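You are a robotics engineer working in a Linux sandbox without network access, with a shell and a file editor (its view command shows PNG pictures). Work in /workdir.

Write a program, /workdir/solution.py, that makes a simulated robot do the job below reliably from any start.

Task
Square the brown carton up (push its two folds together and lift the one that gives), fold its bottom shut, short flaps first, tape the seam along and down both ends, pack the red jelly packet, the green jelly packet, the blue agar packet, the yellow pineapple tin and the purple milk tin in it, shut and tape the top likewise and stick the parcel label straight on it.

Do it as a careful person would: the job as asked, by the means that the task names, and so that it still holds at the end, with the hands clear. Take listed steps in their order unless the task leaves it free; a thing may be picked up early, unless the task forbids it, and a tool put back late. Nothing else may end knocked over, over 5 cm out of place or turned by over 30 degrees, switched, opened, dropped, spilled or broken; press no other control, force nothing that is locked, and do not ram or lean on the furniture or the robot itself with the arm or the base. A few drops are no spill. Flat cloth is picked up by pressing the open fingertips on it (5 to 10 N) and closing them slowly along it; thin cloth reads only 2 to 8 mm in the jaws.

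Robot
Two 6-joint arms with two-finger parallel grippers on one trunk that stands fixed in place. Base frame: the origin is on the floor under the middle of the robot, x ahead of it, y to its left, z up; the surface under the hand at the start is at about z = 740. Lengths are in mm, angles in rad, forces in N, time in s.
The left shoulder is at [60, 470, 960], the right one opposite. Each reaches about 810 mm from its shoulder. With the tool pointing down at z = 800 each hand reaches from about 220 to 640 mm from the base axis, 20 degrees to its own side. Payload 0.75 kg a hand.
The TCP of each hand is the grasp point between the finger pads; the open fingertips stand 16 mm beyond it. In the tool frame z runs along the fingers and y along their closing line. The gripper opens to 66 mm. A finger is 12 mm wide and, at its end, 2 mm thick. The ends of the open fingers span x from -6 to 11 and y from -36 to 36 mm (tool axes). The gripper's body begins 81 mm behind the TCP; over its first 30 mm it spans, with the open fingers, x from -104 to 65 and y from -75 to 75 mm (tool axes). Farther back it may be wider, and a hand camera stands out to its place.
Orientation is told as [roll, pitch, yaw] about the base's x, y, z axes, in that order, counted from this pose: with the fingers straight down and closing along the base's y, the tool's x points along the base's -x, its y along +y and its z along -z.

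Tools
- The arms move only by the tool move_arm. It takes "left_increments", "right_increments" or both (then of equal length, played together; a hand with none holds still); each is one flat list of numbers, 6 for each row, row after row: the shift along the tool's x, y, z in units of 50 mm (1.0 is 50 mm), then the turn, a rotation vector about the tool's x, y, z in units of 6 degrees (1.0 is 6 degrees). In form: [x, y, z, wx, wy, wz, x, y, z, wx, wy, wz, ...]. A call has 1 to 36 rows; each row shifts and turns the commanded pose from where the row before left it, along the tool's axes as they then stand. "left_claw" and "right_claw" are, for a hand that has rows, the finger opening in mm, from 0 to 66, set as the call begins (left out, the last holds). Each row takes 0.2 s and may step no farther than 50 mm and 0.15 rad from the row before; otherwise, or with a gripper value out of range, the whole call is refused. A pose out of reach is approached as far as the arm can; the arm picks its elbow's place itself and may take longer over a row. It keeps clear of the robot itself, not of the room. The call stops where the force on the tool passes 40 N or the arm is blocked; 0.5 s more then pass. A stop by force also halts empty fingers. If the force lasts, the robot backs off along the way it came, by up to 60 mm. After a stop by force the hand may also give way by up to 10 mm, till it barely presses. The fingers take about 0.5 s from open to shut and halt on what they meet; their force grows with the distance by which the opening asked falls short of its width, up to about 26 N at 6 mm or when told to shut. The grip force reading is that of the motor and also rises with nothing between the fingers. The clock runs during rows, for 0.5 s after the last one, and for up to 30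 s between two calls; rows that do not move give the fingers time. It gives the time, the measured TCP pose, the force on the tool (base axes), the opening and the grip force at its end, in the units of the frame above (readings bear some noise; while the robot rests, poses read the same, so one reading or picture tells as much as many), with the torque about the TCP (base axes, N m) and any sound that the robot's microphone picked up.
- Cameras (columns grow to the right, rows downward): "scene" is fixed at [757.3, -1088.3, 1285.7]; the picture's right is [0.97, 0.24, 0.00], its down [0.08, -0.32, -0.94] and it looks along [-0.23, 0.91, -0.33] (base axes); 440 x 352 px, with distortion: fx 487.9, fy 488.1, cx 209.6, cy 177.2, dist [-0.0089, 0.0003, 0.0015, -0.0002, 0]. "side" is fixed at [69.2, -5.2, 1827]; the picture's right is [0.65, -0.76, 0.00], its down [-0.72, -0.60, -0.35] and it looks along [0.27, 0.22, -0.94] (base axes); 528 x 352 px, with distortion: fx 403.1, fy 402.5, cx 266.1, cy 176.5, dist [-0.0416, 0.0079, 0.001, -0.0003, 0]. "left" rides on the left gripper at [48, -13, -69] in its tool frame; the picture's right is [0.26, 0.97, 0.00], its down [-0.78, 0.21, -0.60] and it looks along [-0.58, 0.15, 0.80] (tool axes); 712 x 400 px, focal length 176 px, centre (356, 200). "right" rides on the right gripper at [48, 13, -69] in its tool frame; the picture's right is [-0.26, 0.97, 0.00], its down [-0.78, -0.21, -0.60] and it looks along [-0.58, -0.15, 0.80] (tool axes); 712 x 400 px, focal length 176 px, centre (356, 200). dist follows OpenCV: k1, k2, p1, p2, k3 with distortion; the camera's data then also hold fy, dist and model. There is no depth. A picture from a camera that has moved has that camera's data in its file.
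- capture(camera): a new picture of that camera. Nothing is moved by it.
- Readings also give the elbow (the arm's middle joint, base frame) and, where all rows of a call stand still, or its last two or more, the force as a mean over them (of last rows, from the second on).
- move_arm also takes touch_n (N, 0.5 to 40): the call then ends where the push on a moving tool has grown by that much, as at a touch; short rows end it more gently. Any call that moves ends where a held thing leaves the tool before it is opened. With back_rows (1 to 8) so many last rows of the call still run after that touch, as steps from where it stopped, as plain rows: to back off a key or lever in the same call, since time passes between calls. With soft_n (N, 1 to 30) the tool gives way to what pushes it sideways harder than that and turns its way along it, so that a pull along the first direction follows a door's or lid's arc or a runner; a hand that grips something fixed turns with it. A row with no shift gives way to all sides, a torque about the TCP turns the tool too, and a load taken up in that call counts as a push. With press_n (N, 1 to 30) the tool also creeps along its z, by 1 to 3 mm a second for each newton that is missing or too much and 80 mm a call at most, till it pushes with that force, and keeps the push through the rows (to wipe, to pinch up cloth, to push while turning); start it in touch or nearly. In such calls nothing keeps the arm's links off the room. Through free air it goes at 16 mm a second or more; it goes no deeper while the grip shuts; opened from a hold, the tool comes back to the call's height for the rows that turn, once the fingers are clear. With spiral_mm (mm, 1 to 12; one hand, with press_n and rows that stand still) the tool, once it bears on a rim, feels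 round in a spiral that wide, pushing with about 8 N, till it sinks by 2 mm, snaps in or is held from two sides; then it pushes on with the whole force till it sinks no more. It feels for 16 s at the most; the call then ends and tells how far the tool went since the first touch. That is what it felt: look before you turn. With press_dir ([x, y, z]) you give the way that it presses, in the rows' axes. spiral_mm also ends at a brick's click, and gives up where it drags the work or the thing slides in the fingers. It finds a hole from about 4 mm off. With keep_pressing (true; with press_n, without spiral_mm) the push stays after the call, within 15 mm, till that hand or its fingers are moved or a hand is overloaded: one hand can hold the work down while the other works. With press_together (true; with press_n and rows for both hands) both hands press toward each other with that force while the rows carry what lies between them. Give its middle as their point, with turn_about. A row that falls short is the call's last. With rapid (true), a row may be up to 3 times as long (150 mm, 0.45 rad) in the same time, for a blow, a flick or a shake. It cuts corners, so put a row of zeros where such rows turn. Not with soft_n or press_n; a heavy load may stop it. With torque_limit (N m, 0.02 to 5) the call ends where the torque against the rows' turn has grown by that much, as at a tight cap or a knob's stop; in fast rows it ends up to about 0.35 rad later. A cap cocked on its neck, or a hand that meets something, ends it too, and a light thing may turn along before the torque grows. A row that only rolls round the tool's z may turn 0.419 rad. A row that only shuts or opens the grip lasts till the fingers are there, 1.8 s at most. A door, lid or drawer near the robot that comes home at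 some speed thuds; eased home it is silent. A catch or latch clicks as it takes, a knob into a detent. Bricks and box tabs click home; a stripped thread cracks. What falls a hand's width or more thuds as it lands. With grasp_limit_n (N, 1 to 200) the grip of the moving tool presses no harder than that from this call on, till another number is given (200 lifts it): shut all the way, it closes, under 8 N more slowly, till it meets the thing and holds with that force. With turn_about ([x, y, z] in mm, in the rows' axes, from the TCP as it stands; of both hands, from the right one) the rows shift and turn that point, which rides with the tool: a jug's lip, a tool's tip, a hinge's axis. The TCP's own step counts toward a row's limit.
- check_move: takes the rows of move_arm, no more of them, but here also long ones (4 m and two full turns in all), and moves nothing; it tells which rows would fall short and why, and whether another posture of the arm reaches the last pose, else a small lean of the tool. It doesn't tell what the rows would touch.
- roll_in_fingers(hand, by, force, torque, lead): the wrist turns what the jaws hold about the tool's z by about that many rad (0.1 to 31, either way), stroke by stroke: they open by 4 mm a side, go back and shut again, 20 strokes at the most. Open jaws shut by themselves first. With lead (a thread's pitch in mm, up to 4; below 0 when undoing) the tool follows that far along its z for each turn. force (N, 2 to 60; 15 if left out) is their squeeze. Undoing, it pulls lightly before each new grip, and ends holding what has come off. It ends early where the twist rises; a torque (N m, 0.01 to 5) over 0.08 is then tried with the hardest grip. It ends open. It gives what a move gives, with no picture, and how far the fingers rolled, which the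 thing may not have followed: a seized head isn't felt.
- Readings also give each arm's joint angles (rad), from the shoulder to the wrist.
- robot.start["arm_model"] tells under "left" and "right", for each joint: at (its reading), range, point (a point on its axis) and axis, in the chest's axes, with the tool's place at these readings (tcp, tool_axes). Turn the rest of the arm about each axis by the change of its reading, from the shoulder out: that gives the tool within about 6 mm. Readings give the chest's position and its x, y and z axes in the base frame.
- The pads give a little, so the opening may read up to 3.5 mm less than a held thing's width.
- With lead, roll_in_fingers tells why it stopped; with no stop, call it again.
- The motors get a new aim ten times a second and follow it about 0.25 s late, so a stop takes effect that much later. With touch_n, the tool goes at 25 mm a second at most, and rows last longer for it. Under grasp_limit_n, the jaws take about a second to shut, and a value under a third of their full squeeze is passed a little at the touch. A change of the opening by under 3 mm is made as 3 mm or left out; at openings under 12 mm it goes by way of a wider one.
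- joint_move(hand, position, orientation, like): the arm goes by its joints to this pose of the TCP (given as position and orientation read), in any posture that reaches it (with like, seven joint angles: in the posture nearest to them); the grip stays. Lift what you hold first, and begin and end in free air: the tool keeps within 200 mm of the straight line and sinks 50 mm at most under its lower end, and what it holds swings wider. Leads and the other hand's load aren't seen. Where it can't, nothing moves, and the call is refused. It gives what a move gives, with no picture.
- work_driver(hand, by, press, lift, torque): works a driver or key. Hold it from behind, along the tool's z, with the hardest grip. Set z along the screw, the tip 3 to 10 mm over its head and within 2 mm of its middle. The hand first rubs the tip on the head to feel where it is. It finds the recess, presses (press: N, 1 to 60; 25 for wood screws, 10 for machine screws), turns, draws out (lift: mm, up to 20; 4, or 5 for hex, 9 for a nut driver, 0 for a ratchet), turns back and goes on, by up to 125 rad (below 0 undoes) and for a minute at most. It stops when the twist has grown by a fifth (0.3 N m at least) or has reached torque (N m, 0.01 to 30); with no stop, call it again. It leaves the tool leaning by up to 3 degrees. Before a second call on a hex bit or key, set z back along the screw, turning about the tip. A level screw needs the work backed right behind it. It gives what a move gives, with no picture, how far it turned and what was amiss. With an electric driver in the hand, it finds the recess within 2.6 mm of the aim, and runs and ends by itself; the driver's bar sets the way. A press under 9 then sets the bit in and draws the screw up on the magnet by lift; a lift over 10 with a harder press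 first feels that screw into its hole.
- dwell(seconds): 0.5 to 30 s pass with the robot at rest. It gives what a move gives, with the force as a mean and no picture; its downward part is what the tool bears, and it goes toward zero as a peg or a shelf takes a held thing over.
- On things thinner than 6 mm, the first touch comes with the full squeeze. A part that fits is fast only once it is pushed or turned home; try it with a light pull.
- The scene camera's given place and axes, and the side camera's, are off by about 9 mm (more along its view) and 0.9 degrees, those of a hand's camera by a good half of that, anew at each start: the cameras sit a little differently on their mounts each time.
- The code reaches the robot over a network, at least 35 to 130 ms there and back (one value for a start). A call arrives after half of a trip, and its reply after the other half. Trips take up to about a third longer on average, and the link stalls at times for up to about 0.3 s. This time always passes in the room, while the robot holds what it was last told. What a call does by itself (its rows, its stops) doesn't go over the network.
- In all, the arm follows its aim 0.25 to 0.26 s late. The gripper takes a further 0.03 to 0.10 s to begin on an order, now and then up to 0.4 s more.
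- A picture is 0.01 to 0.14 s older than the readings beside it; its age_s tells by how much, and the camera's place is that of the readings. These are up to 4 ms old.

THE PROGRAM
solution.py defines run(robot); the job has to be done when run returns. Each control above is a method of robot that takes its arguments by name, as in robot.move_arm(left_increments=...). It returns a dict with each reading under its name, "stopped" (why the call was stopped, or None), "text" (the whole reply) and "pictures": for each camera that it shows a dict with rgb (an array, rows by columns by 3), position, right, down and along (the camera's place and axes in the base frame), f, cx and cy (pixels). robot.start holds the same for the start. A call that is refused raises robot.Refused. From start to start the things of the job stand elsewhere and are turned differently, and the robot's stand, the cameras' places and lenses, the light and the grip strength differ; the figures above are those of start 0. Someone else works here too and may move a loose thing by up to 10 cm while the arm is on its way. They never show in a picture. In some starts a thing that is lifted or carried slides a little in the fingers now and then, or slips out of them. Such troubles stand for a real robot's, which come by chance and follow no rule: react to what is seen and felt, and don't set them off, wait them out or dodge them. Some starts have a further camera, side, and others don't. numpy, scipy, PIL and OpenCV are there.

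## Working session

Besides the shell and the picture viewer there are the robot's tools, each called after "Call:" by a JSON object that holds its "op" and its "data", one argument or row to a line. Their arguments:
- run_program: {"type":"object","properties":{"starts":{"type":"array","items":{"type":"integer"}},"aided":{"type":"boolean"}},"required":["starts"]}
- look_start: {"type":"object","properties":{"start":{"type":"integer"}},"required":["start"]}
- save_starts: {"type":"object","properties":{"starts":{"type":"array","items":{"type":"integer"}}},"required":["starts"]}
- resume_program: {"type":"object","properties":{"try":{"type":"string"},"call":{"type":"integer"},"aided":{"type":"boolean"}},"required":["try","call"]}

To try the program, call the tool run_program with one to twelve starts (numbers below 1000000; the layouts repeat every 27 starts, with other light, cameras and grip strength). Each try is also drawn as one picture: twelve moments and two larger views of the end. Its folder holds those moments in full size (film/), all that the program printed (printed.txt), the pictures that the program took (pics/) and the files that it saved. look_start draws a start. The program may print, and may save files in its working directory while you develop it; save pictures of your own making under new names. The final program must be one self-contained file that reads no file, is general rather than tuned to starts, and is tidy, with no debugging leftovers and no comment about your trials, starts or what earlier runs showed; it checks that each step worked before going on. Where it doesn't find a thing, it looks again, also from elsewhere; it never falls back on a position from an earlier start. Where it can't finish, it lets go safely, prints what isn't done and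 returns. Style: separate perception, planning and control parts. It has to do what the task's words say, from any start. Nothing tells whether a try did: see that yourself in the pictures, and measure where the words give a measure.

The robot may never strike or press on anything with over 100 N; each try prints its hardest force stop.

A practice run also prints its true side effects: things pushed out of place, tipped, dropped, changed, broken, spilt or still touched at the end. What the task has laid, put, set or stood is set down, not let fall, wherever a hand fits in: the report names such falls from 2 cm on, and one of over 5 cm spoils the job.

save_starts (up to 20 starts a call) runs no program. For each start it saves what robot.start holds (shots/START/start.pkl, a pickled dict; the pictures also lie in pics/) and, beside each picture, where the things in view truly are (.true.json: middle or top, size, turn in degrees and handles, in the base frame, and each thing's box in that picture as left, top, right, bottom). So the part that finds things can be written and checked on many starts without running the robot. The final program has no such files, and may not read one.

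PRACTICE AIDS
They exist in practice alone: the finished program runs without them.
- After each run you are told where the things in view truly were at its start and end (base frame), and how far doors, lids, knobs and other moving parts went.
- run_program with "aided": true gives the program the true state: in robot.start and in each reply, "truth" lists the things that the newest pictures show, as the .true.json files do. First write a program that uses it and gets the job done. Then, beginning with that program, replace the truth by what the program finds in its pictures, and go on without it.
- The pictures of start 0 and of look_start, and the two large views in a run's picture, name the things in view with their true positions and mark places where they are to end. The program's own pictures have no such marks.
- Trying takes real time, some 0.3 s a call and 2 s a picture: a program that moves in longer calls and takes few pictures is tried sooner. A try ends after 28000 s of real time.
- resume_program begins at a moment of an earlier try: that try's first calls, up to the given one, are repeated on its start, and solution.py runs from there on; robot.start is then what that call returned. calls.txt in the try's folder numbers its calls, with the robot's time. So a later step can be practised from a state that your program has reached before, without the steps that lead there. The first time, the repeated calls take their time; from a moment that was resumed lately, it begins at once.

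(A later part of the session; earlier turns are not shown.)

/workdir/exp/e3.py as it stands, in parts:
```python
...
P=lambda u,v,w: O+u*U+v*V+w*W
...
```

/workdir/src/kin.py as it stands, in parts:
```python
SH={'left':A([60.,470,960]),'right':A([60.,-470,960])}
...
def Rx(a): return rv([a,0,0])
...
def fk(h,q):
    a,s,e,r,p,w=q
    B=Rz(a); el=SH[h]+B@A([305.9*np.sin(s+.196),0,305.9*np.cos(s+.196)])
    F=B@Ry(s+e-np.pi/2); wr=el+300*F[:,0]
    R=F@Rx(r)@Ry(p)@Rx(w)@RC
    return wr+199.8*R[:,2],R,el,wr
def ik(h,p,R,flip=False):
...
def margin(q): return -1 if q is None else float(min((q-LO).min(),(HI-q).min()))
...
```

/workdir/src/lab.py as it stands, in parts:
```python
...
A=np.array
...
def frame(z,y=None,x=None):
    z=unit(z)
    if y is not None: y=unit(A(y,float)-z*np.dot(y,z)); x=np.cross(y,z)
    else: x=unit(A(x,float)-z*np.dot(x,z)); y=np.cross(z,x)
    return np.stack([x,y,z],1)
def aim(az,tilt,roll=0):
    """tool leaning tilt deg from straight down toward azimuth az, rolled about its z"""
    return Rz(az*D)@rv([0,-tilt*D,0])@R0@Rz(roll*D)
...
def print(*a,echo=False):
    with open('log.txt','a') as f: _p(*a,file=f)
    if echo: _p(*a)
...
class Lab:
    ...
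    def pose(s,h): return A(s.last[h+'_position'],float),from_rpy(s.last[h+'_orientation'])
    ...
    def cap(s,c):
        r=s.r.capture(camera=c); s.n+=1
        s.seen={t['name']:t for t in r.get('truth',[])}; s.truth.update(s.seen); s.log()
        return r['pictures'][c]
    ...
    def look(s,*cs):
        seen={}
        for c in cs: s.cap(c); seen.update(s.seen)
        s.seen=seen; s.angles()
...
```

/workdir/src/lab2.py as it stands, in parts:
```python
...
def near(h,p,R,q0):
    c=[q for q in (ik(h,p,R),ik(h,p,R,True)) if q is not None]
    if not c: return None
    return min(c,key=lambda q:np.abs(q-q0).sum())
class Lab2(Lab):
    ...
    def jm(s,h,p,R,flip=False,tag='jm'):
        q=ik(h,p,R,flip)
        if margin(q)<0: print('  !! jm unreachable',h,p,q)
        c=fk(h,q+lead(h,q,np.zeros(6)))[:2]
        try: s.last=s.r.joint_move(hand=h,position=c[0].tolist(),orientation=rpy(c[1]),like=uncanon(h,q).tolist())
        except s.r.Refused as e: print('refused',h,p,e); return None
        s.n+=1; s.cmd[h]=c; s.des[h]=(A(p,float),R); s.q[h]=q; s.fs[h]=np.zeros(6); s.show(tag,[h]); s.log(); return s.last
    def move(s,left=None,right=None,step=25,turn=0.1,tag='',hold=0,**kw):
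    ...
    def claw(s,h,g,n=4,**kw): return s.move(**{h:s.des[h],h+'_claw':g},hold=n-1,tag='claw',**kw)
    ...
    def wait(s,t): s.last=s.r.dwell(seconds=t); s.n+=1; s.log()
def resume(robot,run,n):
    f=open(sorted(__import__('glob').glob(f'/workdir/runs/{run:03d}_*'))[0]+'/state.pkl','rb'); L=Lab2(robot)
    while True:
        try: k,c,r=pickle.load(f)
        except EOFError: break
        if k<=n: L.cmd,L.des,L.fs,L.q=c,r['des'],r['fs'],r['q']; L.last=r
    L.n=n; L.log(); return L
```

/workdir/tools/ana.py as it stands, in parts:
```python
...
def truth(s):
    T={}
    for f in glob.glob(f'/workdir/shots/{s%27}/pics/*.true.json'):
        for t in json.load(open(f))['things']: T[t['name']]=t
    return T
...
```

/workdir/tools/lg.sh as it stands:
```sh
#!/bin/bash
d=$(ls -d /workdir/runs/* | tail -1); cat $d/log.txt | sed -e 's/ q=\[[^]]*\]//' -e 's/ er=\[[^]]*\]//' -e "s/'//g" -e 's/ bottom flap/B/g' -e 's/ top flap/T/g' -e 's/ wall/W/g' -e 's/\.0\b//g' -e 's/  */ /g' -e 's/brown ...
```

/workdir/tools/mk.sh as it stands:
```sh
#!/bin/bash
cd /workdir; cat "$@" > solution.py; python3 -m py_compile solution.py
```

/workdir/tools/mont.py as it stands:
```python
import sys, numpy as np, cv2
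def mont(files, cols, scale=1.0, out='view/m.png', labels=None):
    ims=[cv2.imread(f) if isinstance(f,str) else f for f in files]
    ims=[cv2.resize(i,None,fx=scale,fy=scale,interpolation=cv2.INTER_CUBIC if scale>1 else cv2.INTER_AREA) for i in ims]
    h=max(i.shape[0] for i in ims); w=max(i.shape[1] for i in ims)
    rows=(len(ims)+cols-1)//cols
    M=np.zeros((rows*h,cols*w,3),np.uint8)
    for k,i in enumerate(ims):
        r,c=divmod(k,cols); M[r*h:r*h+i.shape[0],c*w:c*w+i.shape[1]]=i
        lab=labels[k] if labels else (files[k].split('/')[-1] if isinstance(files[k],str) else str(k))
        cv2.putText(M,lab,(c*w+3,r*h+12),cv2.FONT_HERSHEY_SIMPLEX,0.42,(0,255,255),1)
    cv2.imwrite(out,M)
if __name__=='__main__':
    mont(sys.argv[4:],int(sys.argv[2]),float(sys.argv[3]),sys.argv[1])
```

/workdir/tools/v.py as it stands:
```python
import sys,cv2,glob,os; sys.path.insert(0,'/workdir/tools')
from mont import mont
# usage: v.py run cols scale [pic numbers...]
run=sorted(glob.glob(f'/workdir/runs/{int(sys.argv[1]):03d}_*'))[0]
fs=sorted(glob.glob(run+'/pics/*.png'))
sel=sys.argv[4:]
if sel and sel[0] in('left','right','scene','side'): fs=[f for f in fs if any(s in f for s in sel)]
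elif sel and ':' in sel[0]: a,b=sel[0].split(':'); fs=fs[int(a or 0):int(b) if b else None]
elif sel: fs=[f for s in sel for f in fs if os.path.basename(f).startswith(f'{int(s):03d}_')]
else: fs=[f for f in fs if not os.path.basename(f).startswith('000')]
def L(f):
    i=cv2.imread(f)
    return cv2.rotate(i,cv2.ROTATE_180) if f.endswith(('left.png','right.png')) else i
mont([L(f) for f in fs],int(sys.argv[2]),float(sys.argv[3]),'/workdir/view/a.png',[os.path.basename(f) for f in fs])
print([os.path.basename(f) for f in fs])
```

View /workdir/view/a.png

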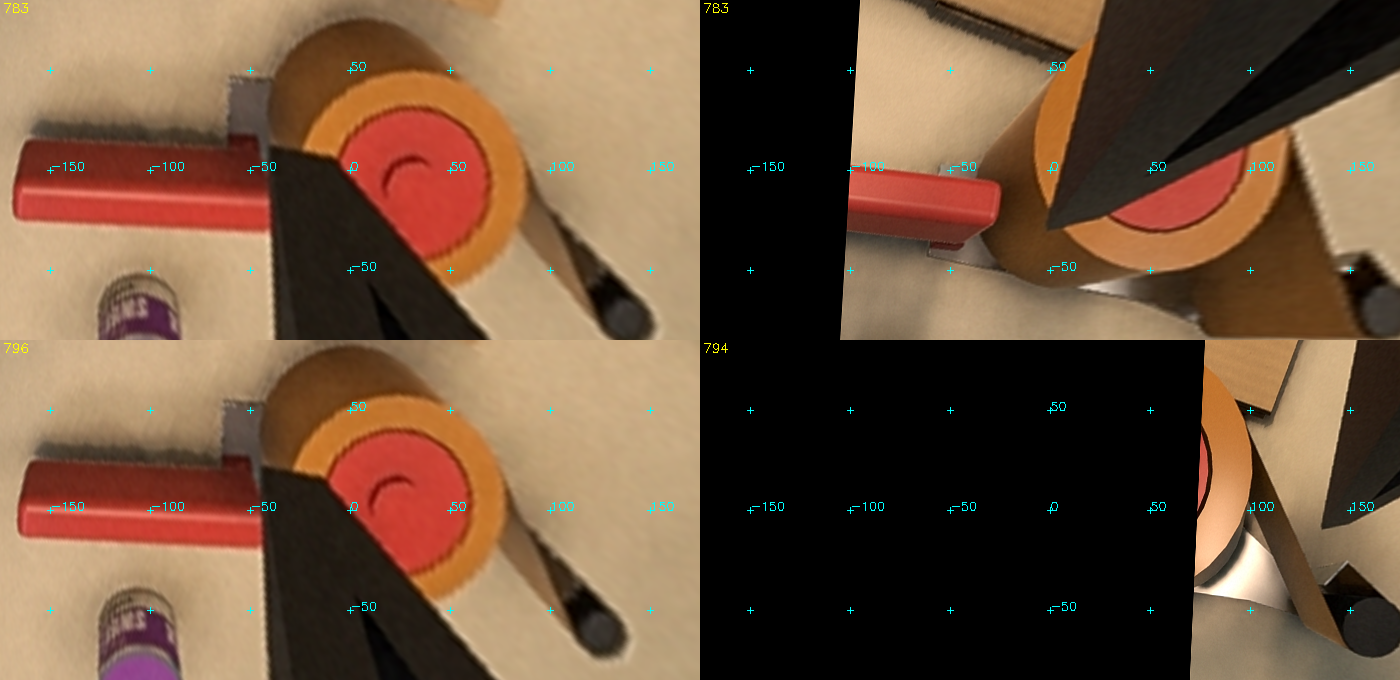

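```bash
cd /workdir; cat > exp/g1.py <<'E'
def run(robot):
    L=Lab2(robot)
    G=A([460,-165,740.]); a=A([np.cos(10*D),np.sin(10*D),0]); b=A([-a[1],a[0],0]); Z=A([0,0,1.])
    L.jm('left',(350,420,1000),aim(0,0))
    L.jm('right',G-80*a-17*b+150*Z,aim(10,0))
    for al,aa,z in ((0,-55,20),(25,-70,19),(45,-85,20)):
        R=aim(10,al); p=G+aa*a-17*b+z*Z
        L.move(right=[(p+90*Z,R)],right_claw=50)
        L.move(right=[(p+20*Z,R),(p,R)],step=12,tag=f'al{al}')
        L.look('right')
        L.claw('right',0,n=6)
        L.look('right')
        L.move(right=(p+80*Z,R),step=10,hold=5,tag='lift')
        L.look('right','scene')
        L.wait(5); L.look('right')
        L.move(right=(p,R),step=10,tag='down')
        L.claw('right',50)
        L.move(right=(p+90*Z,R),step=20)
        L.look('right')
        g=L.truth['red tape gun']; print(g)
E
tools/mk.sh src/lab.py src/kin.py src/lab2.py exp/g1.py
```

```text
(no output)
```

Call:
{"op": "run_program", "data": {
  "starts": [0],
  "aided": true
}}

```text
start 0: the program ran to its end; ended at 63 s after 44 calls; force stops 0; side effects: none; picture: runs/011_start0/film.png
truly, at the start (base frame, mm): red jelly packet middle [320.0, 434.0, 755.0], turned -92.0 degrees; brown carton inside top [425.0, 193.0, 818.0], turned -98.0 degrees; green jelly packet middle [415.0, 393.0, 755.0], turned -104.0 degrees; blue agar packet middle [442.0, 517.0, 752.0], turned -71.0 degrees; yellow pineapple tin middle [337.0, 554.0, 758.0], turned -89.0 degrees; purple milk tin middle [399.0, -297.0, 757.0], turned -102.0 degrees; parcel label middle [558.0, 443.0, 815.0], turned -109.0 degrees; brown carton back bottom flap middle [360.0, 51.0, 751.0], turned to 0.0 degrees (shut 90.0, open 0.0); brown carton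 right bottom flap middle [360.0, 21.0, 744.0], turned to -0.0 degrees (shut 90.0, open 0.0); brown carton back wall middle [443.0, 39.0, 751.0], turned to 178.0 degrees (shut 90.0, open 0.0); brown carton back top flap middle [526.0, 28.0, 751.0], turned to 0.0 degrees (shut 90.0, open 0.0); red tape gun middle [460.0, -165.0, 769.0], turned 10.0 degrees; brown carton front bottom flap middle [381.0, 200.0, 742.0], turned to 0.0 degrees (shut 90.0, open 0.0); brown carton left bottom flap middle [389.0, 229.0, 748.0], turned to 0.0 degrees (shut 90.0, open 0.0); brown carton left wall middle [468.0, 218.0, 748.0], turned to 2.0 degrees (shut 90.0, open 0.0); brown carton front top flap middle [547.0, 176.0, 742.0], turned to 0.0 degrees (shut 90.0, open 0.0)
truly, at the end (base frame, mm): red jelly packet middle [320.0, 434.0, 755.0], turned -92.0 degrees; brown carton inside top [425.0, 193.0, 818.0], turned -98.0 degrees; green jelly packet middle [415.0, 393.0, 755.0], turned -104.0 degrees; blue agar packet middle [442.0, 517.0, 752.0], turned -71.0 degrees; yellow pineapple tin middle [337.0, 554.0, 758.0], turned -89.0 degrees; purple milk tin middle [399.0, -297.0, 757.0], turned -102.0 degrees; parcel label middle [558.0, 443.0, 815.0], turned -109.0 degrees; red tape gun middle [461.0, -164.0, 769.0], turned 11.0 degrees; brown carton right wall middle [439.0, 9.0, 744.0], turned to 2.0 degrees (shut 90.0, open 0.0); brown carton right bottom flap middle [360.0, 21.0, 744.0], turned to -0.0 degrees (shut 90.0, open 0.0); brown carton right top flap middle [518.0, -2.0, 744.0], turned to -0.0 degrees (shut 90.0, open 0.0); brown carton back wall middle [443.0, 39.0, 751.0], turned to 178.0 degrees (shut 90.0, open 0.0); brown carton back bottom flap middle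 [360.0, 51.0, 751.0], turned to 0.0 degrees (shut 90.0, open 0.0); brown carton back top flap middle [526.0, 28.0, 751.0], turned to 0.0 degrees (shut 90.0, open 0.0); brown carton left bottom flap middle [389.0, 229.0, 748.0], turned to 0.0 degrees (shut 90.0, open 0.0); label feeder middle [583.0, 435.0, 777.0], turned -109.0 degrees
truly, parts that move: brown carton back bottom flap turns from 90 (shut) to 0 (open) degrees: 0 at the start, 0 to 0 on the way, 0 at the end; brown carton right bottom flap turns from 90 (shut) to 0 (open) degrees: -0 at the start, -0 to -0 on the way, -0 at the end; brown carton back wall turns from 90 (shut) to 0 (open) degrees: 178 at the start, 178 to 178 on the way, 178 at the end; brown carton back top flap turns from 90 (shut) to 0 (open) degrees: 0 at the start, 0 to 0 on the way, 0 at the end; brown carton front bottom flap turns from 90 (shut) to 0 (open) degrees: 0 at the start, 0 to 0 on the way, 0 at the end; brown carton left bottom flap turns from 90 (shut) to 0 (open) degrees: 0 at the start, 0 to 0 on the way, 0 at the end; brown carton left wall turns from 90 (shut) to 0 (open) degrees: 2 at the start, 2 to 2 on the way, 2 at the end; brown carton front top flap turns from 90 (shut) to 0 (open) degrees: 0 at the start, 0 to 0 on the way, 0 at the end
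```

```bash
cd /workdir; tools/lg.sh | sed -e 's/{.*} \[/[/' -e 's/(C, [^)]*)\(, \)\?//'; python3 tools/v.py 11 3 0.62
```

```text
#1 jm l p=[ 351 420 1004] e=[1.1 0.3 4.3] F=[1 1 3] g=66/0 
#2 jm r p=[ 384 -194 886] e=[ 0. 1.1 -3.6] F=[ 7 6 -1] g=66/0 
#3 r p=[ 408 -192 849] e=[-0.7 -0.8 -0.9] F=[-6 -4 2] g=50/0 
#4 al0 r p=[ 409 -192 759] e=[ 0. -1. -1.3] F=[0 0 4] g=50/0 
 [(G, [460, -165, 769], 10, 0)]
#6 claw r p=[ 408 -193 758] e=[-0.4 -1.4 -2.2] F=[0 0 4] g=20/26 
 [(G, [460, -167, 769], 12, 0)]
#8 lift r p=[ 408 -193 836] e=[-1.2 -2.1 -4.4] F=[ 1 1 -9] g=20/26 
 [(G, [461, -166, 822], 12, 25)]
 [(G, [462, -165, 824], 12, 26)]
#13 down r p=[ 409 -193 760] e=[ 0.1 -1.3 -0.4] F=[-1 -2 7] g=20/26 
#14 claw r p=[ 408 -193 757] e=[-0.3 -2.1 -2.9] F=[ 0 -1 2] g=50/0 
#15 r p=[ 409 -193 851] e=[ 0. -1.3 0.7] F=[ 1 0 -6] g=50/0 
 [(G, [460, -166, 769], 13, 0)]
{name: G, centre: [460, -166, 769], size: [307, 125, 58], yaw: 13, tilt: 0, foot_top_z: [740, 798], handles: [[373, -204, 769]]}
#17 r p=[ 394 -194 849] e=[ 0.5 0.2 -0.1] F=[ 6 5 -3] g=50/0 
#18 al25 r p=[ 392 -195 760] e=[-2.3 -1.3 0.8] F=[-5 -4 8] g=49/0 
 [(G, [460, -166, 769], 13, 0)]
#20 claw r p=[ 390 -191 759] e=[-4.5 2.6 -0.1] F=[-3 -1 8] g=22/25 
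 [(G, [460, -164, 769], 11, 0)]
#22 lift r p=[ 392 -194 836] e=[-2.1 -0.4 -3. ] F=[ 0 0 -9] g=22/26 
 [(G, [461, -165, 817], 11, 23)]
 [(G, [462, -164, 818], 11, 23)]
#27 down r p=[ 392 -195 760] e=[-2.1 -1.4 1.1] F=[-3 -4 8] g=22/26 
#28 claw r p=[ 394 -198 760] e=[-0.2 -4.2 0.6] F=[-5 -6 12] g=49/0 
#29 r p=[ 394 -194 850] e=[-0. 0.3 0.9] F=[ 0 0 -6] g=50/0 
 [(G, [462, -168, 769], 11, 0)]
{name: G, centre: [462, -168, 769], size: [307, 125, 58], yaw: 11, tilt: 0, foot_top_z: [740, 798], handles: [[374, -203, 769]]}
#31 r p=[ 379 -197 852] e=[-0.2 -0.8 1.5] F=[1 1 3] g=50/0 
#32 al45 r p=[ 380 -196 760] e=[ 1.3 0.3 -0.3] F=[-1 -4 4] g=50/0 
 [(G, [462, -168, 769], 11, 0)]
#34 claw r p=[ 381 -195 760] e=[ 1.7 1.4 -0.4] F=[-2 -2 3] g=22/26 
 [(G, [463, -164, 769], 10, 0)]
#36 lift r p=[ 376 -200 834] e=[-3.3 -3.9 -6. ] F=[ 2 2 -10] g=22/26 
 [(G, [457, -168, 823], 11, 14)]
 [(G, [458, -167, 825], 11, 14)]
#41 down r p=[ 379 -197 761] e=[-0.1 -0.1 0.7] F=[-4 -5 7] g=22/26 
#42 claw r p=[ 380 -196 760] e=[ 0.4 0.1 -0.5] F=[-2 -3 5] g=50/0 
#43 r p=[ 378 -196 852] e=[-1. 0. 1.6] F=[-1 0 -5] g=50/0 
 [(G, [461, -164, 769], 11, 0)]
{name: G, centre: [461, -164, 769], size: [307, 125, 58], yaw: 11, tilt: 0, foot_top_z: [740, 798], handles: [[372, -199, 769]]}
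['006_right.png', '008_right.png', '011_right.png', '012_scene.png', '015_right.png', '020_right.png', '023_right.png', '026_right.png', '028_right.png', '029_scene.png', '032_right.png', '037_right.png', '040_right.png', '043_right.png', '045_right.png', '046_scene.png', '049_right.png', '054_right.png']
```

View /workdir/view/a.png

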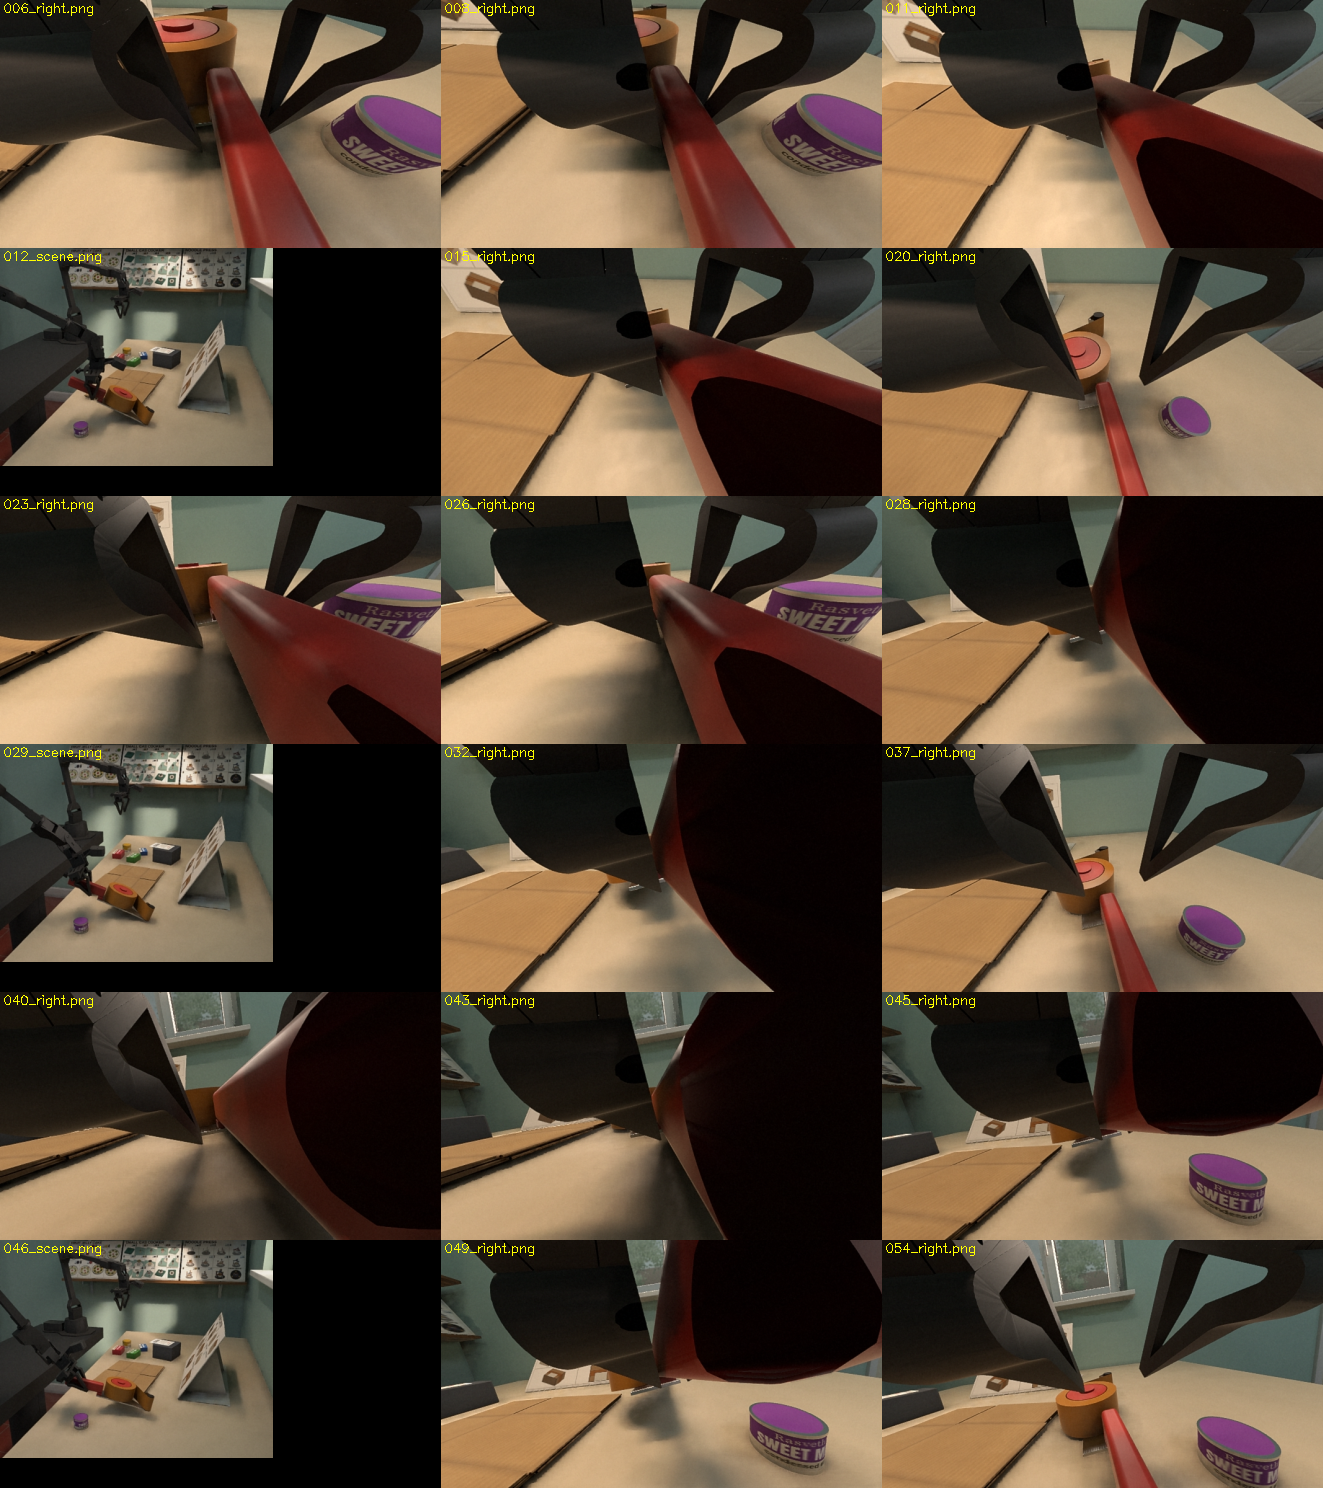

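```bash
cd /workdir; cat > tools/reach.py <<'E'
exec(open('/workdir/src/lab.py').read()); exec(open('/workdir/src/kin.py').read()); exec(open('/workdir/src/lab2.py').read())
Z=A([0,0,1.])
def tool(roller,t,lean,al,variant,ga=215):
    a=-Z*np.cos(lean*D)-t*np.sin(lean*D); b=-t*np.cos(lean*D)+Z*np.sin(lean*D); n=np.cross(a,b)
    sg=-1 if variant in 'AC' else 1
    z=sg*n*np.cos(al*D)+a*np.sin(al*D)
    y=b if variant in 'AB' else -b
    return roller-ga*a+33*b,frame(z,y=y)
def stroke(c,psi,top,al,variant,l0=-5,l1=50):
    t=A([np.cos(psi*D),np.sin(psi*D),0]); C=A([*c,top])
    way=[(-135,-55,l0),(-117,-55,l0),(-117,0,l0),(-105,12,l0+5),(-50,12,20),(0,12,30),(50,12,40),(105,12,l1),(117,0,l1),(117,-60,l1),(140,-60,l1)]
    return [tool(C+s*t+h*Z,t,l,al,variant) for s,h,l in way]
def check(P):
    best=None
    for flip in (0,1):
        q=ik('right',*P[0],flip); Q=[]
        for p,R in P:
            if q is None: break
            q=near('right',p,R,q); Q.append(q)
        if q is None: continue
        Q=A(Q); m=min(margin(x) for x in Q); jump=np.abs(np.diff(Q,axis=0)).max(); L=max(np.linalg.norm(fk('right',x)[3]-SH['right']) for x in Q)
        r=(m if jump<1.2 else -1,L,np.abs(Q[:,4]).min(),jump,Q)
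        if best is None or r[0]>best[0]: best=r
    return best
if __name__=='__main__':
  for variant in 'ACB':
    for al in (15,30,45):
        out=[]
        for psi in (range(120,200,10) if variant!='B' else range(-90,-10,10)):
            r=[check(stroke((400,20),psi,top,al,variant)) for top in (831,906)]
            if all(r): out.append(f'{psi}: m{min(x[0] for x in r):.2f} L{max(x[1] for x in r):.0f} p{min(x[2] for x in r):.2f}')
        print(variant,al,' | '.join(out))
E
python3 tools/reach.py
```

```text
A 15 140: m-1.00 L557 p0.21 | 150: m-1.00 L504 p0.03 | 160: m-1.00 L545 p0.06 | 170: m-1.00 L586 p0.19
A 30 140: m-1.00 L602 p0.31 | 150: m-1.00 L543 p0.24 | 160: m-1.00 L581 p0.22
A 45 150: m-1.00 L589 p0.67
C 15 140: m-1.00 L557 p0.21 | 150: m-1.00 L504 p0.03 | 160: m-1.00 L545 p0.06 | 170: m-1.00 L586 p0.19
C 30 140: m-1.00 L602 p0.31 | 150: m-1.00 L543 p0.24 | 160: m-1.00 L581 p0.22
C 45 150: m0.30 L589 p0.67
B 15 -60: m-1.00 L589 p0.19 | -50: m-1.00 L547 p0.06 | -40: m-1.00 L506 p0.03 | -30: m-1.00 L554 p0.22
B 30 -50: m-1.00 L583 p0.21 | -40: m-1.00 L545 p0.24 | -30: m-1.00 L598 p0.32
B 45 -40: m0.31 L591 p0.67
```

```bash
cd /workdir; cat > exp/g2.py <<'E'
Z=A([0,0,1.]); X=A([1.,0,0]); Y=A([0,1.,0])
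def gun(L):
    g=L.truth['red tape gun']; p,R=L.pose('right'); c=A(g['centre']); h=A(g['handles'][0])
    print('   gun',c,g['yaw'],g['tilt'],g['foot_top_z'],'in tool: c',R.T@(c-p),'h',R.T@(h-p),[n for n in L.seen if 'tape' in n and 'gun' not in n])
def run(robot):
    L=Lab2(robot)
    G=A([460,-165,740.]); a=A([np.cos(10*D),np.sin(10*D),0]); b=A([-a[1],a[0],0])
    L.jm('left',(350,420,1000),aim(0,0))
    L.jm('right',G-90*a-17*b+150*Z,aim(10,0))
    R=aim(10,0); p=G-90*a-17*b+28*Z
    L.move(right=[(p+40*Z,R),(p,R)],step=15,right_claw=50)
    L.claw('right',0,n=6)
    L.move(right=[(p+a*(1-np.cos(t*D))*231*.6+Z*231*np.sin(t*D),R) for t in (15,30,45,60,75)],step=15)
    L.cap('scene'); gun(L)
    L.move(right=((480,-200,1040),R),hold=4)
    L.cap('scene'); gun(L)
    L.move(right=((450,-420,1040),aim(0,0)),hold=4)
    L.cap('scene'); gun(L)
    L.move(right=((450,-420,1040),aim(0,-20)),hold=4)
    L.cap('scene'); gun(L)
    L.move(right=((450,-420,1040),aim(0,0)),hold=4)
    L.cap('scene'); gun(L)
    L.move(right=((450,-420,1040),aim(-90,25,90)),hold=4)
    L.cap('scene'); gun(L)
    L.move(right=((450,-420,1040),aim(90,45,-90)),hold=4)
    L.cap('scene'); gun(L)
    L.move(right=((450,-420,1040),aim(0,0)),hold=4)
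    L.cap('scene'); gun(L); L.cap('right')
E
tools/mk.sh src/lab.py src/kin.py src/lab2.py exp/g2.py
```

```text
(no output)
```

Call:
{"op": "run_program", "data": {
  "starts": [0],
  "aided": true
}}

```text
start 0: the program ran to its end; ended at 34 s after 21 calls; force stops 0; side effects: pc gun is still touched; picture: runs/012_start0/film.png
truly, at the start (base frame, mm): red jelly packet middle [320.0, 434.0, 755.0], turned -92.0 degrees; brown carton inside top [425.0, 193.0, 818.0], turned -98.0 degrees; green jelly packet middle [415.0, 393.0, 755.0], turned -104.0 degrees; blue agar packet middle [442.0, 517.0, 752.0], turned -71.0 degrees; yellow pineapple tin middle [337.0, 554.0, 758.0], turned -89.0 degrees; purple milk tin middle [399.0, -297.0, 757.0], turned -102.0 degrees; parcel label middle [558.0, 443.0, 815.0], turned -109.0 degrees; brown carton back bottom flap middle [360.0, 51.0, 751.0], turned to 0.0 degrees (shut 90.0, open 0.0); brown carton right bottom flap middle [360.0, 21.0, 744.0], turned to -0.0 degrees (shut 90.0, open 0.0); brown carton back wall middle [443.0, 39.0, 751.0], turned to 178.0 degrees (shut 90.0, open 0.0); brown carton back top flap middle [526.0, 28.0, 751.0], turned to 0.0 degrees (shut 90.0, open 0.0); red tape gun middle [460.0, -165.0, 769.0], turned 10.0 degrees; brown carton front bottom flap middle [381.0, 200.0, 742.0], turned to 0.0 degrees (shut 90.0, open 0.0); brown carton left bottom flap middle [389.0, 229.0, 748.0], turned to 0.0 degrees (shut 90.0, open 0.0); brown carton left wall middle [468.0, 218.0, 748.0], turned to 2.0 degrees (shut 90.0, open 0.0); brown carton front top flap middle [547.0, 176.0, 742.0], turned to 0.0 degrees (shut 90.0, open 0.0)
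truly, at the end (base frame, mm): red jelly packet middle [320.0, 434.0, 755.0], turned -92.0 degrees; brown carton inside top [425.0, 193.0, 818.0], turned -98.0 degrees; green jelly packet middle [415.0, 393.0, 755.0], turned -104.0 degrees; blue agar packet middle [442.0, 517.0, 752.0], turned -71.0 degrees; yellow pineapple tin middle [337.0, 554.0, 758.0], turned -89.0 degrees; purple milk tin middle [399.0, -297.0, 757.0], turned -102.0 degrees; parcel label middle [558.0, 443.0, 815.0], turned -109.0 degrees; red tape gun middle [441.0, -362.0, 943.0], turned 88.0 degrees; brown carton left bottom flap middle [389.0, 229.0, 748.0], turned to 0.0 degrees (shut 90.0, open 0.0); label feeder middle [583.0, 435.0, 777.0], turned -109.0 degrees; brown carton front bottom flap middle [381.0, 200.0, 742.0], turned to 0.0 degrees (shut 90.0, open 0.0); brown carton left wall middle [468.0, 218.0, 748.0], turned to 2.0 degrees (shut 90.0, open 0.0); brown carton left top flap middle [548.0, 207.0, 748.0], turned to 0.0 degrees (shut 90.0, open 0.0); brown carton front top flap middle [547.0, 176.0, 742.0], turned to 0.0 degrees (shut 90.0, open 0.0); brown carton back bottom flap middle [360.0, 51.0, 751.0], turned to 0.0 degrees (shut 90.0, open 0.0)
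truly, parts that move: brown carton back bottom flap turns from 90 (shut) to 0 (open) degrees: 0 at the start, 0 to 0 on the way, 0 at the end; brown carton right bottom flap turns from 90 (shut) to 0 (open) degrees: -0 at the start, -0 to -0 on the way, -0 at the end; brown carton back wall turns from 90 (shut) to 0 (open) degrees: 178 at the start, 178 to 178 on the way, 178 at the end; brown carton back top flap turns from 90 (shut) to 0 (open) degrees: 0 at the start, 0 to 0 on the way, 0 at the end; brown carton front bottom flap turns from 90 (shut) to 0 (open) degrees: 0 at the start, 0 to 0 on the way, 0 at the end; brown carton left bottom flap turns from 90 (shut) to 0 (open) degrees: 0 at the start, 0 to 0 on the way, 0 at the end; brown carton left wall turns from 90 (shut) to 0 (open) degrees: 2 at the start, 2 to 2 on the way, 2 at the end; brown carton front top flap turns from 90 (shut) to 0 (open) degrees: 0 at the start, 0 to 0 on the way, 0 at the end
```

```bash
cd /workdir; tools/lg.sh; python3 tools/v.py 12 3 1
```

```text
#1 jm l p=[ 351 421 1005] e=[0.9 0.8 4.8] F=[1 1 3] g=66/0 
#2 jm r p=[ 374 -196 887] e=[ 0.1 1.7 -3.3] F=[ 8 6 -1] g=66/0 
#3 r p=[ 374 -198 767] e=[-0.6 -0.5 -0.6] F=[1 1 3] g=50/0 
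#4 claw r p=[ 374 -198 766] e=[-0.6 -1.1 -1.8] F=[-1 -1 6] g=22/26 
#5 r p=[ 475 -181 985] e=[-0.3 -1.6 -6.1] F=[-10 -8 -8] g=22/26 
 gun [ 513. -160. 889.] 8 71 [733, 1045] in tool: c [-41.9 14.7 95.5] h [-10.7 -1.8 7.9] []
#7 r p=[ 479 -200 1033] e=[-0.7 -0.5 -6.6] F=[ 6 4 -6] g=22/26 
 gun [ 515. -179. 936.] 8 72 [780, 1092] in tool: c [-40.6 15.4 96.6] h [-10.8 -1.3 8.2] []
#9 r p=[ 450 -420 1033] e=[ 0.4 -0.3 -7. ] F=[11 1 -1] g=22/25 
 gun [ 488. -404. 936.] 0 72 [780, 1092] in tool: c [-39.2 16.8 96.3] h [-9.7 -0.6 7.8] []
#11 r p=[ 450 -420 1035] e=[ 0.3 0.2 -4.8] F=[-10 -1 -7] g=22/26 
 gun [ 453. -403. 932.] -178 92 [778, 1087] in tool: c [-38.9 16.8 95.6] h [-9.5 -0.2 6.3] []
#13 r p=[ 449 -420 1034] e=[-0.7 -0.2 -5.9] F=[10 1 -2] g=22/26 
 gun [ 487. -403. 937.] 0 72 [780, 1093] in tool: c [-39.6 17.5 96.3] h [-9.9 -0.8 7.9] []
 !! ik right [ 450. -420. 1040.] [ 0.3 0.1 1.5 -0.4 1.5 3.1]
 !! [right hand out of reach, approached as far as the arm can: row 29 (row 29: joint 6 at its end (1 is at the shoulder); short by 1 mm and 0.087 rad)]
#15 r p=[ 450 -419 1034] e=[-0.4 1. -5.8] F=[-8 -3 -7] g=22/26 
 gun [ 450. -484. 948.] -90 79 [780, 1116] in tool: c [-16.9 20.2 104.7] h [-10.5 2.7 11.3] []
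#17 r p=[ 453 -424 1045] e=[ 2.6 -3.7 4.9] F=[ 1 1 -1] g=22/26 
 gun [ 437. -363. 956.] 96 90 [802, 1110] in tool: c [-17.2 18.2 105.9] h [-10.8 0.5 13. ] []
 !! ik right [ 450. -420. 1040.] [-0.2 0.1 1.7 0.8 1.5 3.1]
 !! [right hand out of reach, approached as far as the arm can: row 4 (row 4: joint 6 at its end (1 is at the shoulder); short by 3 mm and 0.105 rad)]
#19 r p=[ 452 -426 1031] e=[ 2.5 -5.7 -8.9] F=[ 9 -3 -2] g=22/26 
 gun [ 441. -362. 943.] 88 83 [786, 1100] in tool: c [-17.6 19.5 106.1] h [-11.2 -0.1 12.9] []
['008_scene.png', '010_scene.png', '012_scene.png', '014_scene.png', '016_scene.png', '019_scene.png', '021_scene.png', '023_scene.png', '024_right.png']
```

View /workdir/view/a.png

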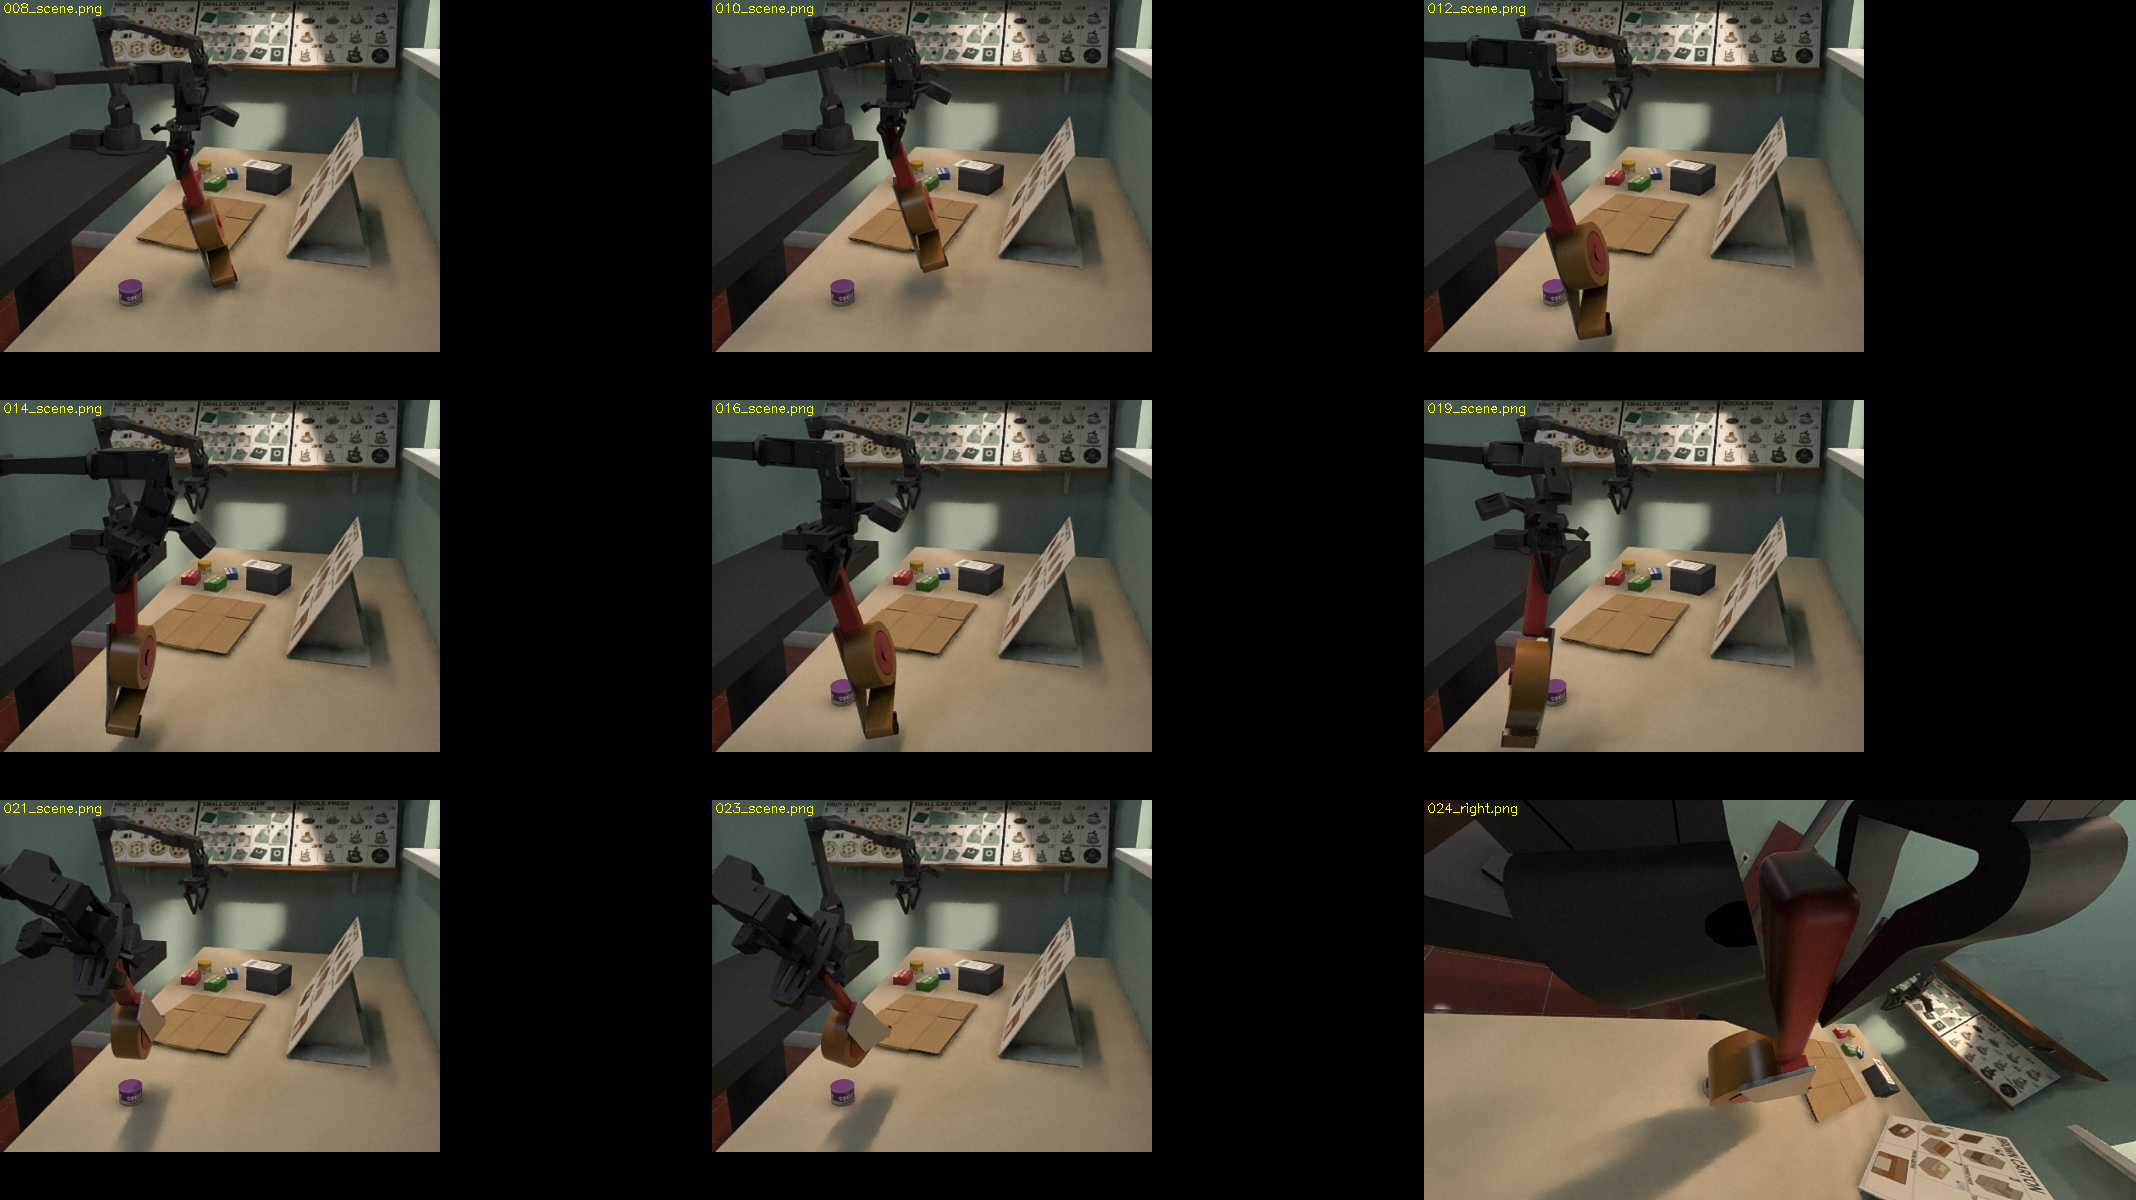

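```bash
cd /workdir; cat > exp/g3.py <<'E'
Z=A([0,0,1.]); X=A([1.,0,0]); Y=A([0,1.,0])
def gun(L):
    g=L.truth['red tape gun']; p,R=L.pose('right'); c=A(g['centre']); h=A(g['handles'][0])
    print('   gun',c,g['yaw'],g['tilt'],g['foot_top_z'],'in tool: c',R.T@(c-p),'h',R.T@(h-p),[t for n,t in L.seen.items() if 'tape' in n and 'gun' not in n])
def run(robot):
    L=resume(robot,12,12)
    ro=A([-82.6,-33,230])
    def at(y,z,lean):
        R=Rx(lean*D)@aim(0,-18); return (A([468,y,752+z])-R@ro,R)
    L.move(right=at(-280,70,20))
    L.move(right=at(-130,50,25))
    L.jm('left',(440,30,900),aim(-80,24)); L.move(left=((440,15,805),aim(-80,24)))
    def lk(): L.cap('left'); gun(L)
    L.move(right=at(-130,15,25),hold=3); lk()
    L.move(right=at(-130,-8,25),step=5,hold=3); lk()
    L.move(right=at(-160,-8,25),step=5,hold=3); lk()
    L.move(right=at(-220,-8,25),step=8,hold=3); lk()
    L.move(right=at(-260,20,25),step=8,hold=3); lk()
    L.move(right=at(-300,40,25),step=8,hold=3); lk()
    L.move(right=at(-300,40,0),step=8,hold=3); lk()
    L.move(right=at(-310,30,-30),step=8,hold=3); lk()
    L.move(right=at(-350,50,-30),step=8,hold=3); lk()
    L.cap('scene')
E
tools/mk.sh src/lab.py src/kin.py src/lab2.py exp/g3.py; cat runs/012_start0/calls.txt | cut -c1-80 | sed -n 9,14p
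```

```text
9 17.2 s move_arm
10 17.2 s capture
11 19.4 s move_arm
12 19.5 s capture
13 21.6 s move_arm
14 21.8 s capture
```

Call:
{"op": "resume_program", "data": {
  "try": "012_start0",
  "call": 12,
  "aided": true
}}

```text
start 0: the program ran to its end; ended at 47 s after 23 calls; force stops 0; side effects: pc gun is still touched; picture: runs/013_start0/film.png
truly, at the start (base frame, mm): red jelly packet middle [320.0, 434.0, 755.0], turned -92.0 degrees; brown carton inside top [425.0, 193.0, 818.0], turned -98.0 degrees; green jelly packet middle [415.0, 393.0, 755.0], turned -104.0 degrees; blue agar packet middle [442.0, 517.0, 752.0], turned -71.0 degrees; yellow pineapple tin middle [337.0, 554.0, 758.0], turned -89.0 degrees; purple milk tin middle [399.0, -297.0, 757.0], turned -102.0 degrees; parcel label middle [558.0, 443.0, 815.0], turned -109.0 degrees; brown carton back bottom flap middle [360.0, 51.0, 751.0], turned to 0.0 degrees (shut 90.0, open 0.0); brown carton right bottom flap middle [360.0, 21.0, 744.0], turned to -0.0 degrees (shut 90.0, open 0.0); brown carton back wall middle [443.0, 39.0, 751.0], turned to 178.0 degrees (shut 90.0, open 0.0); brown carton back top flap middle [526.0, 28.0, 751.0], turned to 0.0 degrees (shut 90.0, open 0.0); red tape gun middle [460.0, -165.0, 769.0], turned 10.0 degrees; brown carton front bottom flap middle [381.0, 200.0, 742.0], turned to 0.0 degrees (shut 90.0, open 0.0); brown carton left bottom flap middle [389.0, 229.0, 748.0], turned to 0.0 degrees (shut 90.0, open 0.0); brown carton left wall middle [468.0, 218.0, 748.0], turned to 2.0 degrees (shut 90.0, open 0.0); brown carton front top flap middle [547.0, 176.0, 742.0], turned to 0.0 degrees (shut 90.0, open 0.0)
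truly, at the end (base frame, mm): red jelly packet middle [320.0, 434.0, 755.0], turned -92.0 degrees; brown carton inside top [425.0, 193.0, 818.0], turned -98.0 degrees; green jelly packet middle [415.0, 393.0, 755.0], turned -104.0 degrees; blue agar packet middle [442.0, 517.0, 752.0], turned -71.0 degrees; yellow pineapple tin middle [337.0, 554.0, 758.0], turned -89.0 degrees; purple milk tin middle [399.0, -297.0, 757.0], turned -102.0 degrees; parcel label middle [558.0, 443.0, 815.0], turned -109.0 degrees; brown carton right wall middle [439.0, 9.0, 744.0], turned to 2.0 degrees (shut 90.0, open 0.0); brown carton back wall middle [443.0, 39.0, 751.0], turned to 178.0 degrees (shut 90.0, open 0.0); brown carton right bottom flap middle [360.0, 21.0, 744.0], turned to -0.0 degrees (shut 90.0, open 0.0); brown carton back bottom flap middle [360.0, 51.0, 751.0], turned to 0.0 degrees (shut 90.0, open 0.0); brown carton right top flap middle [518.0, -2.0, 744.0], turned to -0.0 degrees (shut 90.0, open 0.0); brown carton back top flap middle [526.0, 28.0, 751.0], turned to 0.0 degrees (shut 90.0, open 0.0); red tape gun middle [465.0, -229.0, 892.0], turned -93.0 degrees; brown carton front bottom flap middle [381.0, 200.0, 742.0], turned to 0.0 degrees (shut 90.0, open 0.0); brown carton front top flap middle [547.0, 176.0, 742.0], turned to 0.0 degrees (shut 90.0, open 0.0)
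truly, parts that move: brown carton back bottom flap turns from 90 (shut) to 0 (open) degrees: 0 at the start, 0 to 0 on the way, 0 at the end; brown carton right bottom flap turns from 90 (shut) to 0 (open) degrees: -0 at the start, -0 to -0 on the way, -0 at the end; brown carton back wall turns from 90 (shut) to 0 (open) degrees: 178 at the start, 178 to 178 on the way, 178 at the end; brown carton back top flap turns from 90 (shut) to 0 (open) degrees: 0 at the start, 0 to 0 on the way, 0 at the end; brown carton front bottom flap turns from 90 (shut) to 0 (open) degrees: 0 at the start, 0 to 0 on the way, 0 at the end; brown carton left bottom flap turns from 90 (shut) to 0 (open) degrees: 0 at the start, 0 to 0 on the way, 0 at the end; brown carton left wall turns from 90 (shut) to 0 (open) degrees: 2 at the start, 2 to 2 on the way, 2 at the end; brown carton front top flap turns from 90 (shut) to 0 (open) degrees: 0 at the start, 0 to 0 on the way, 0 at the end
```

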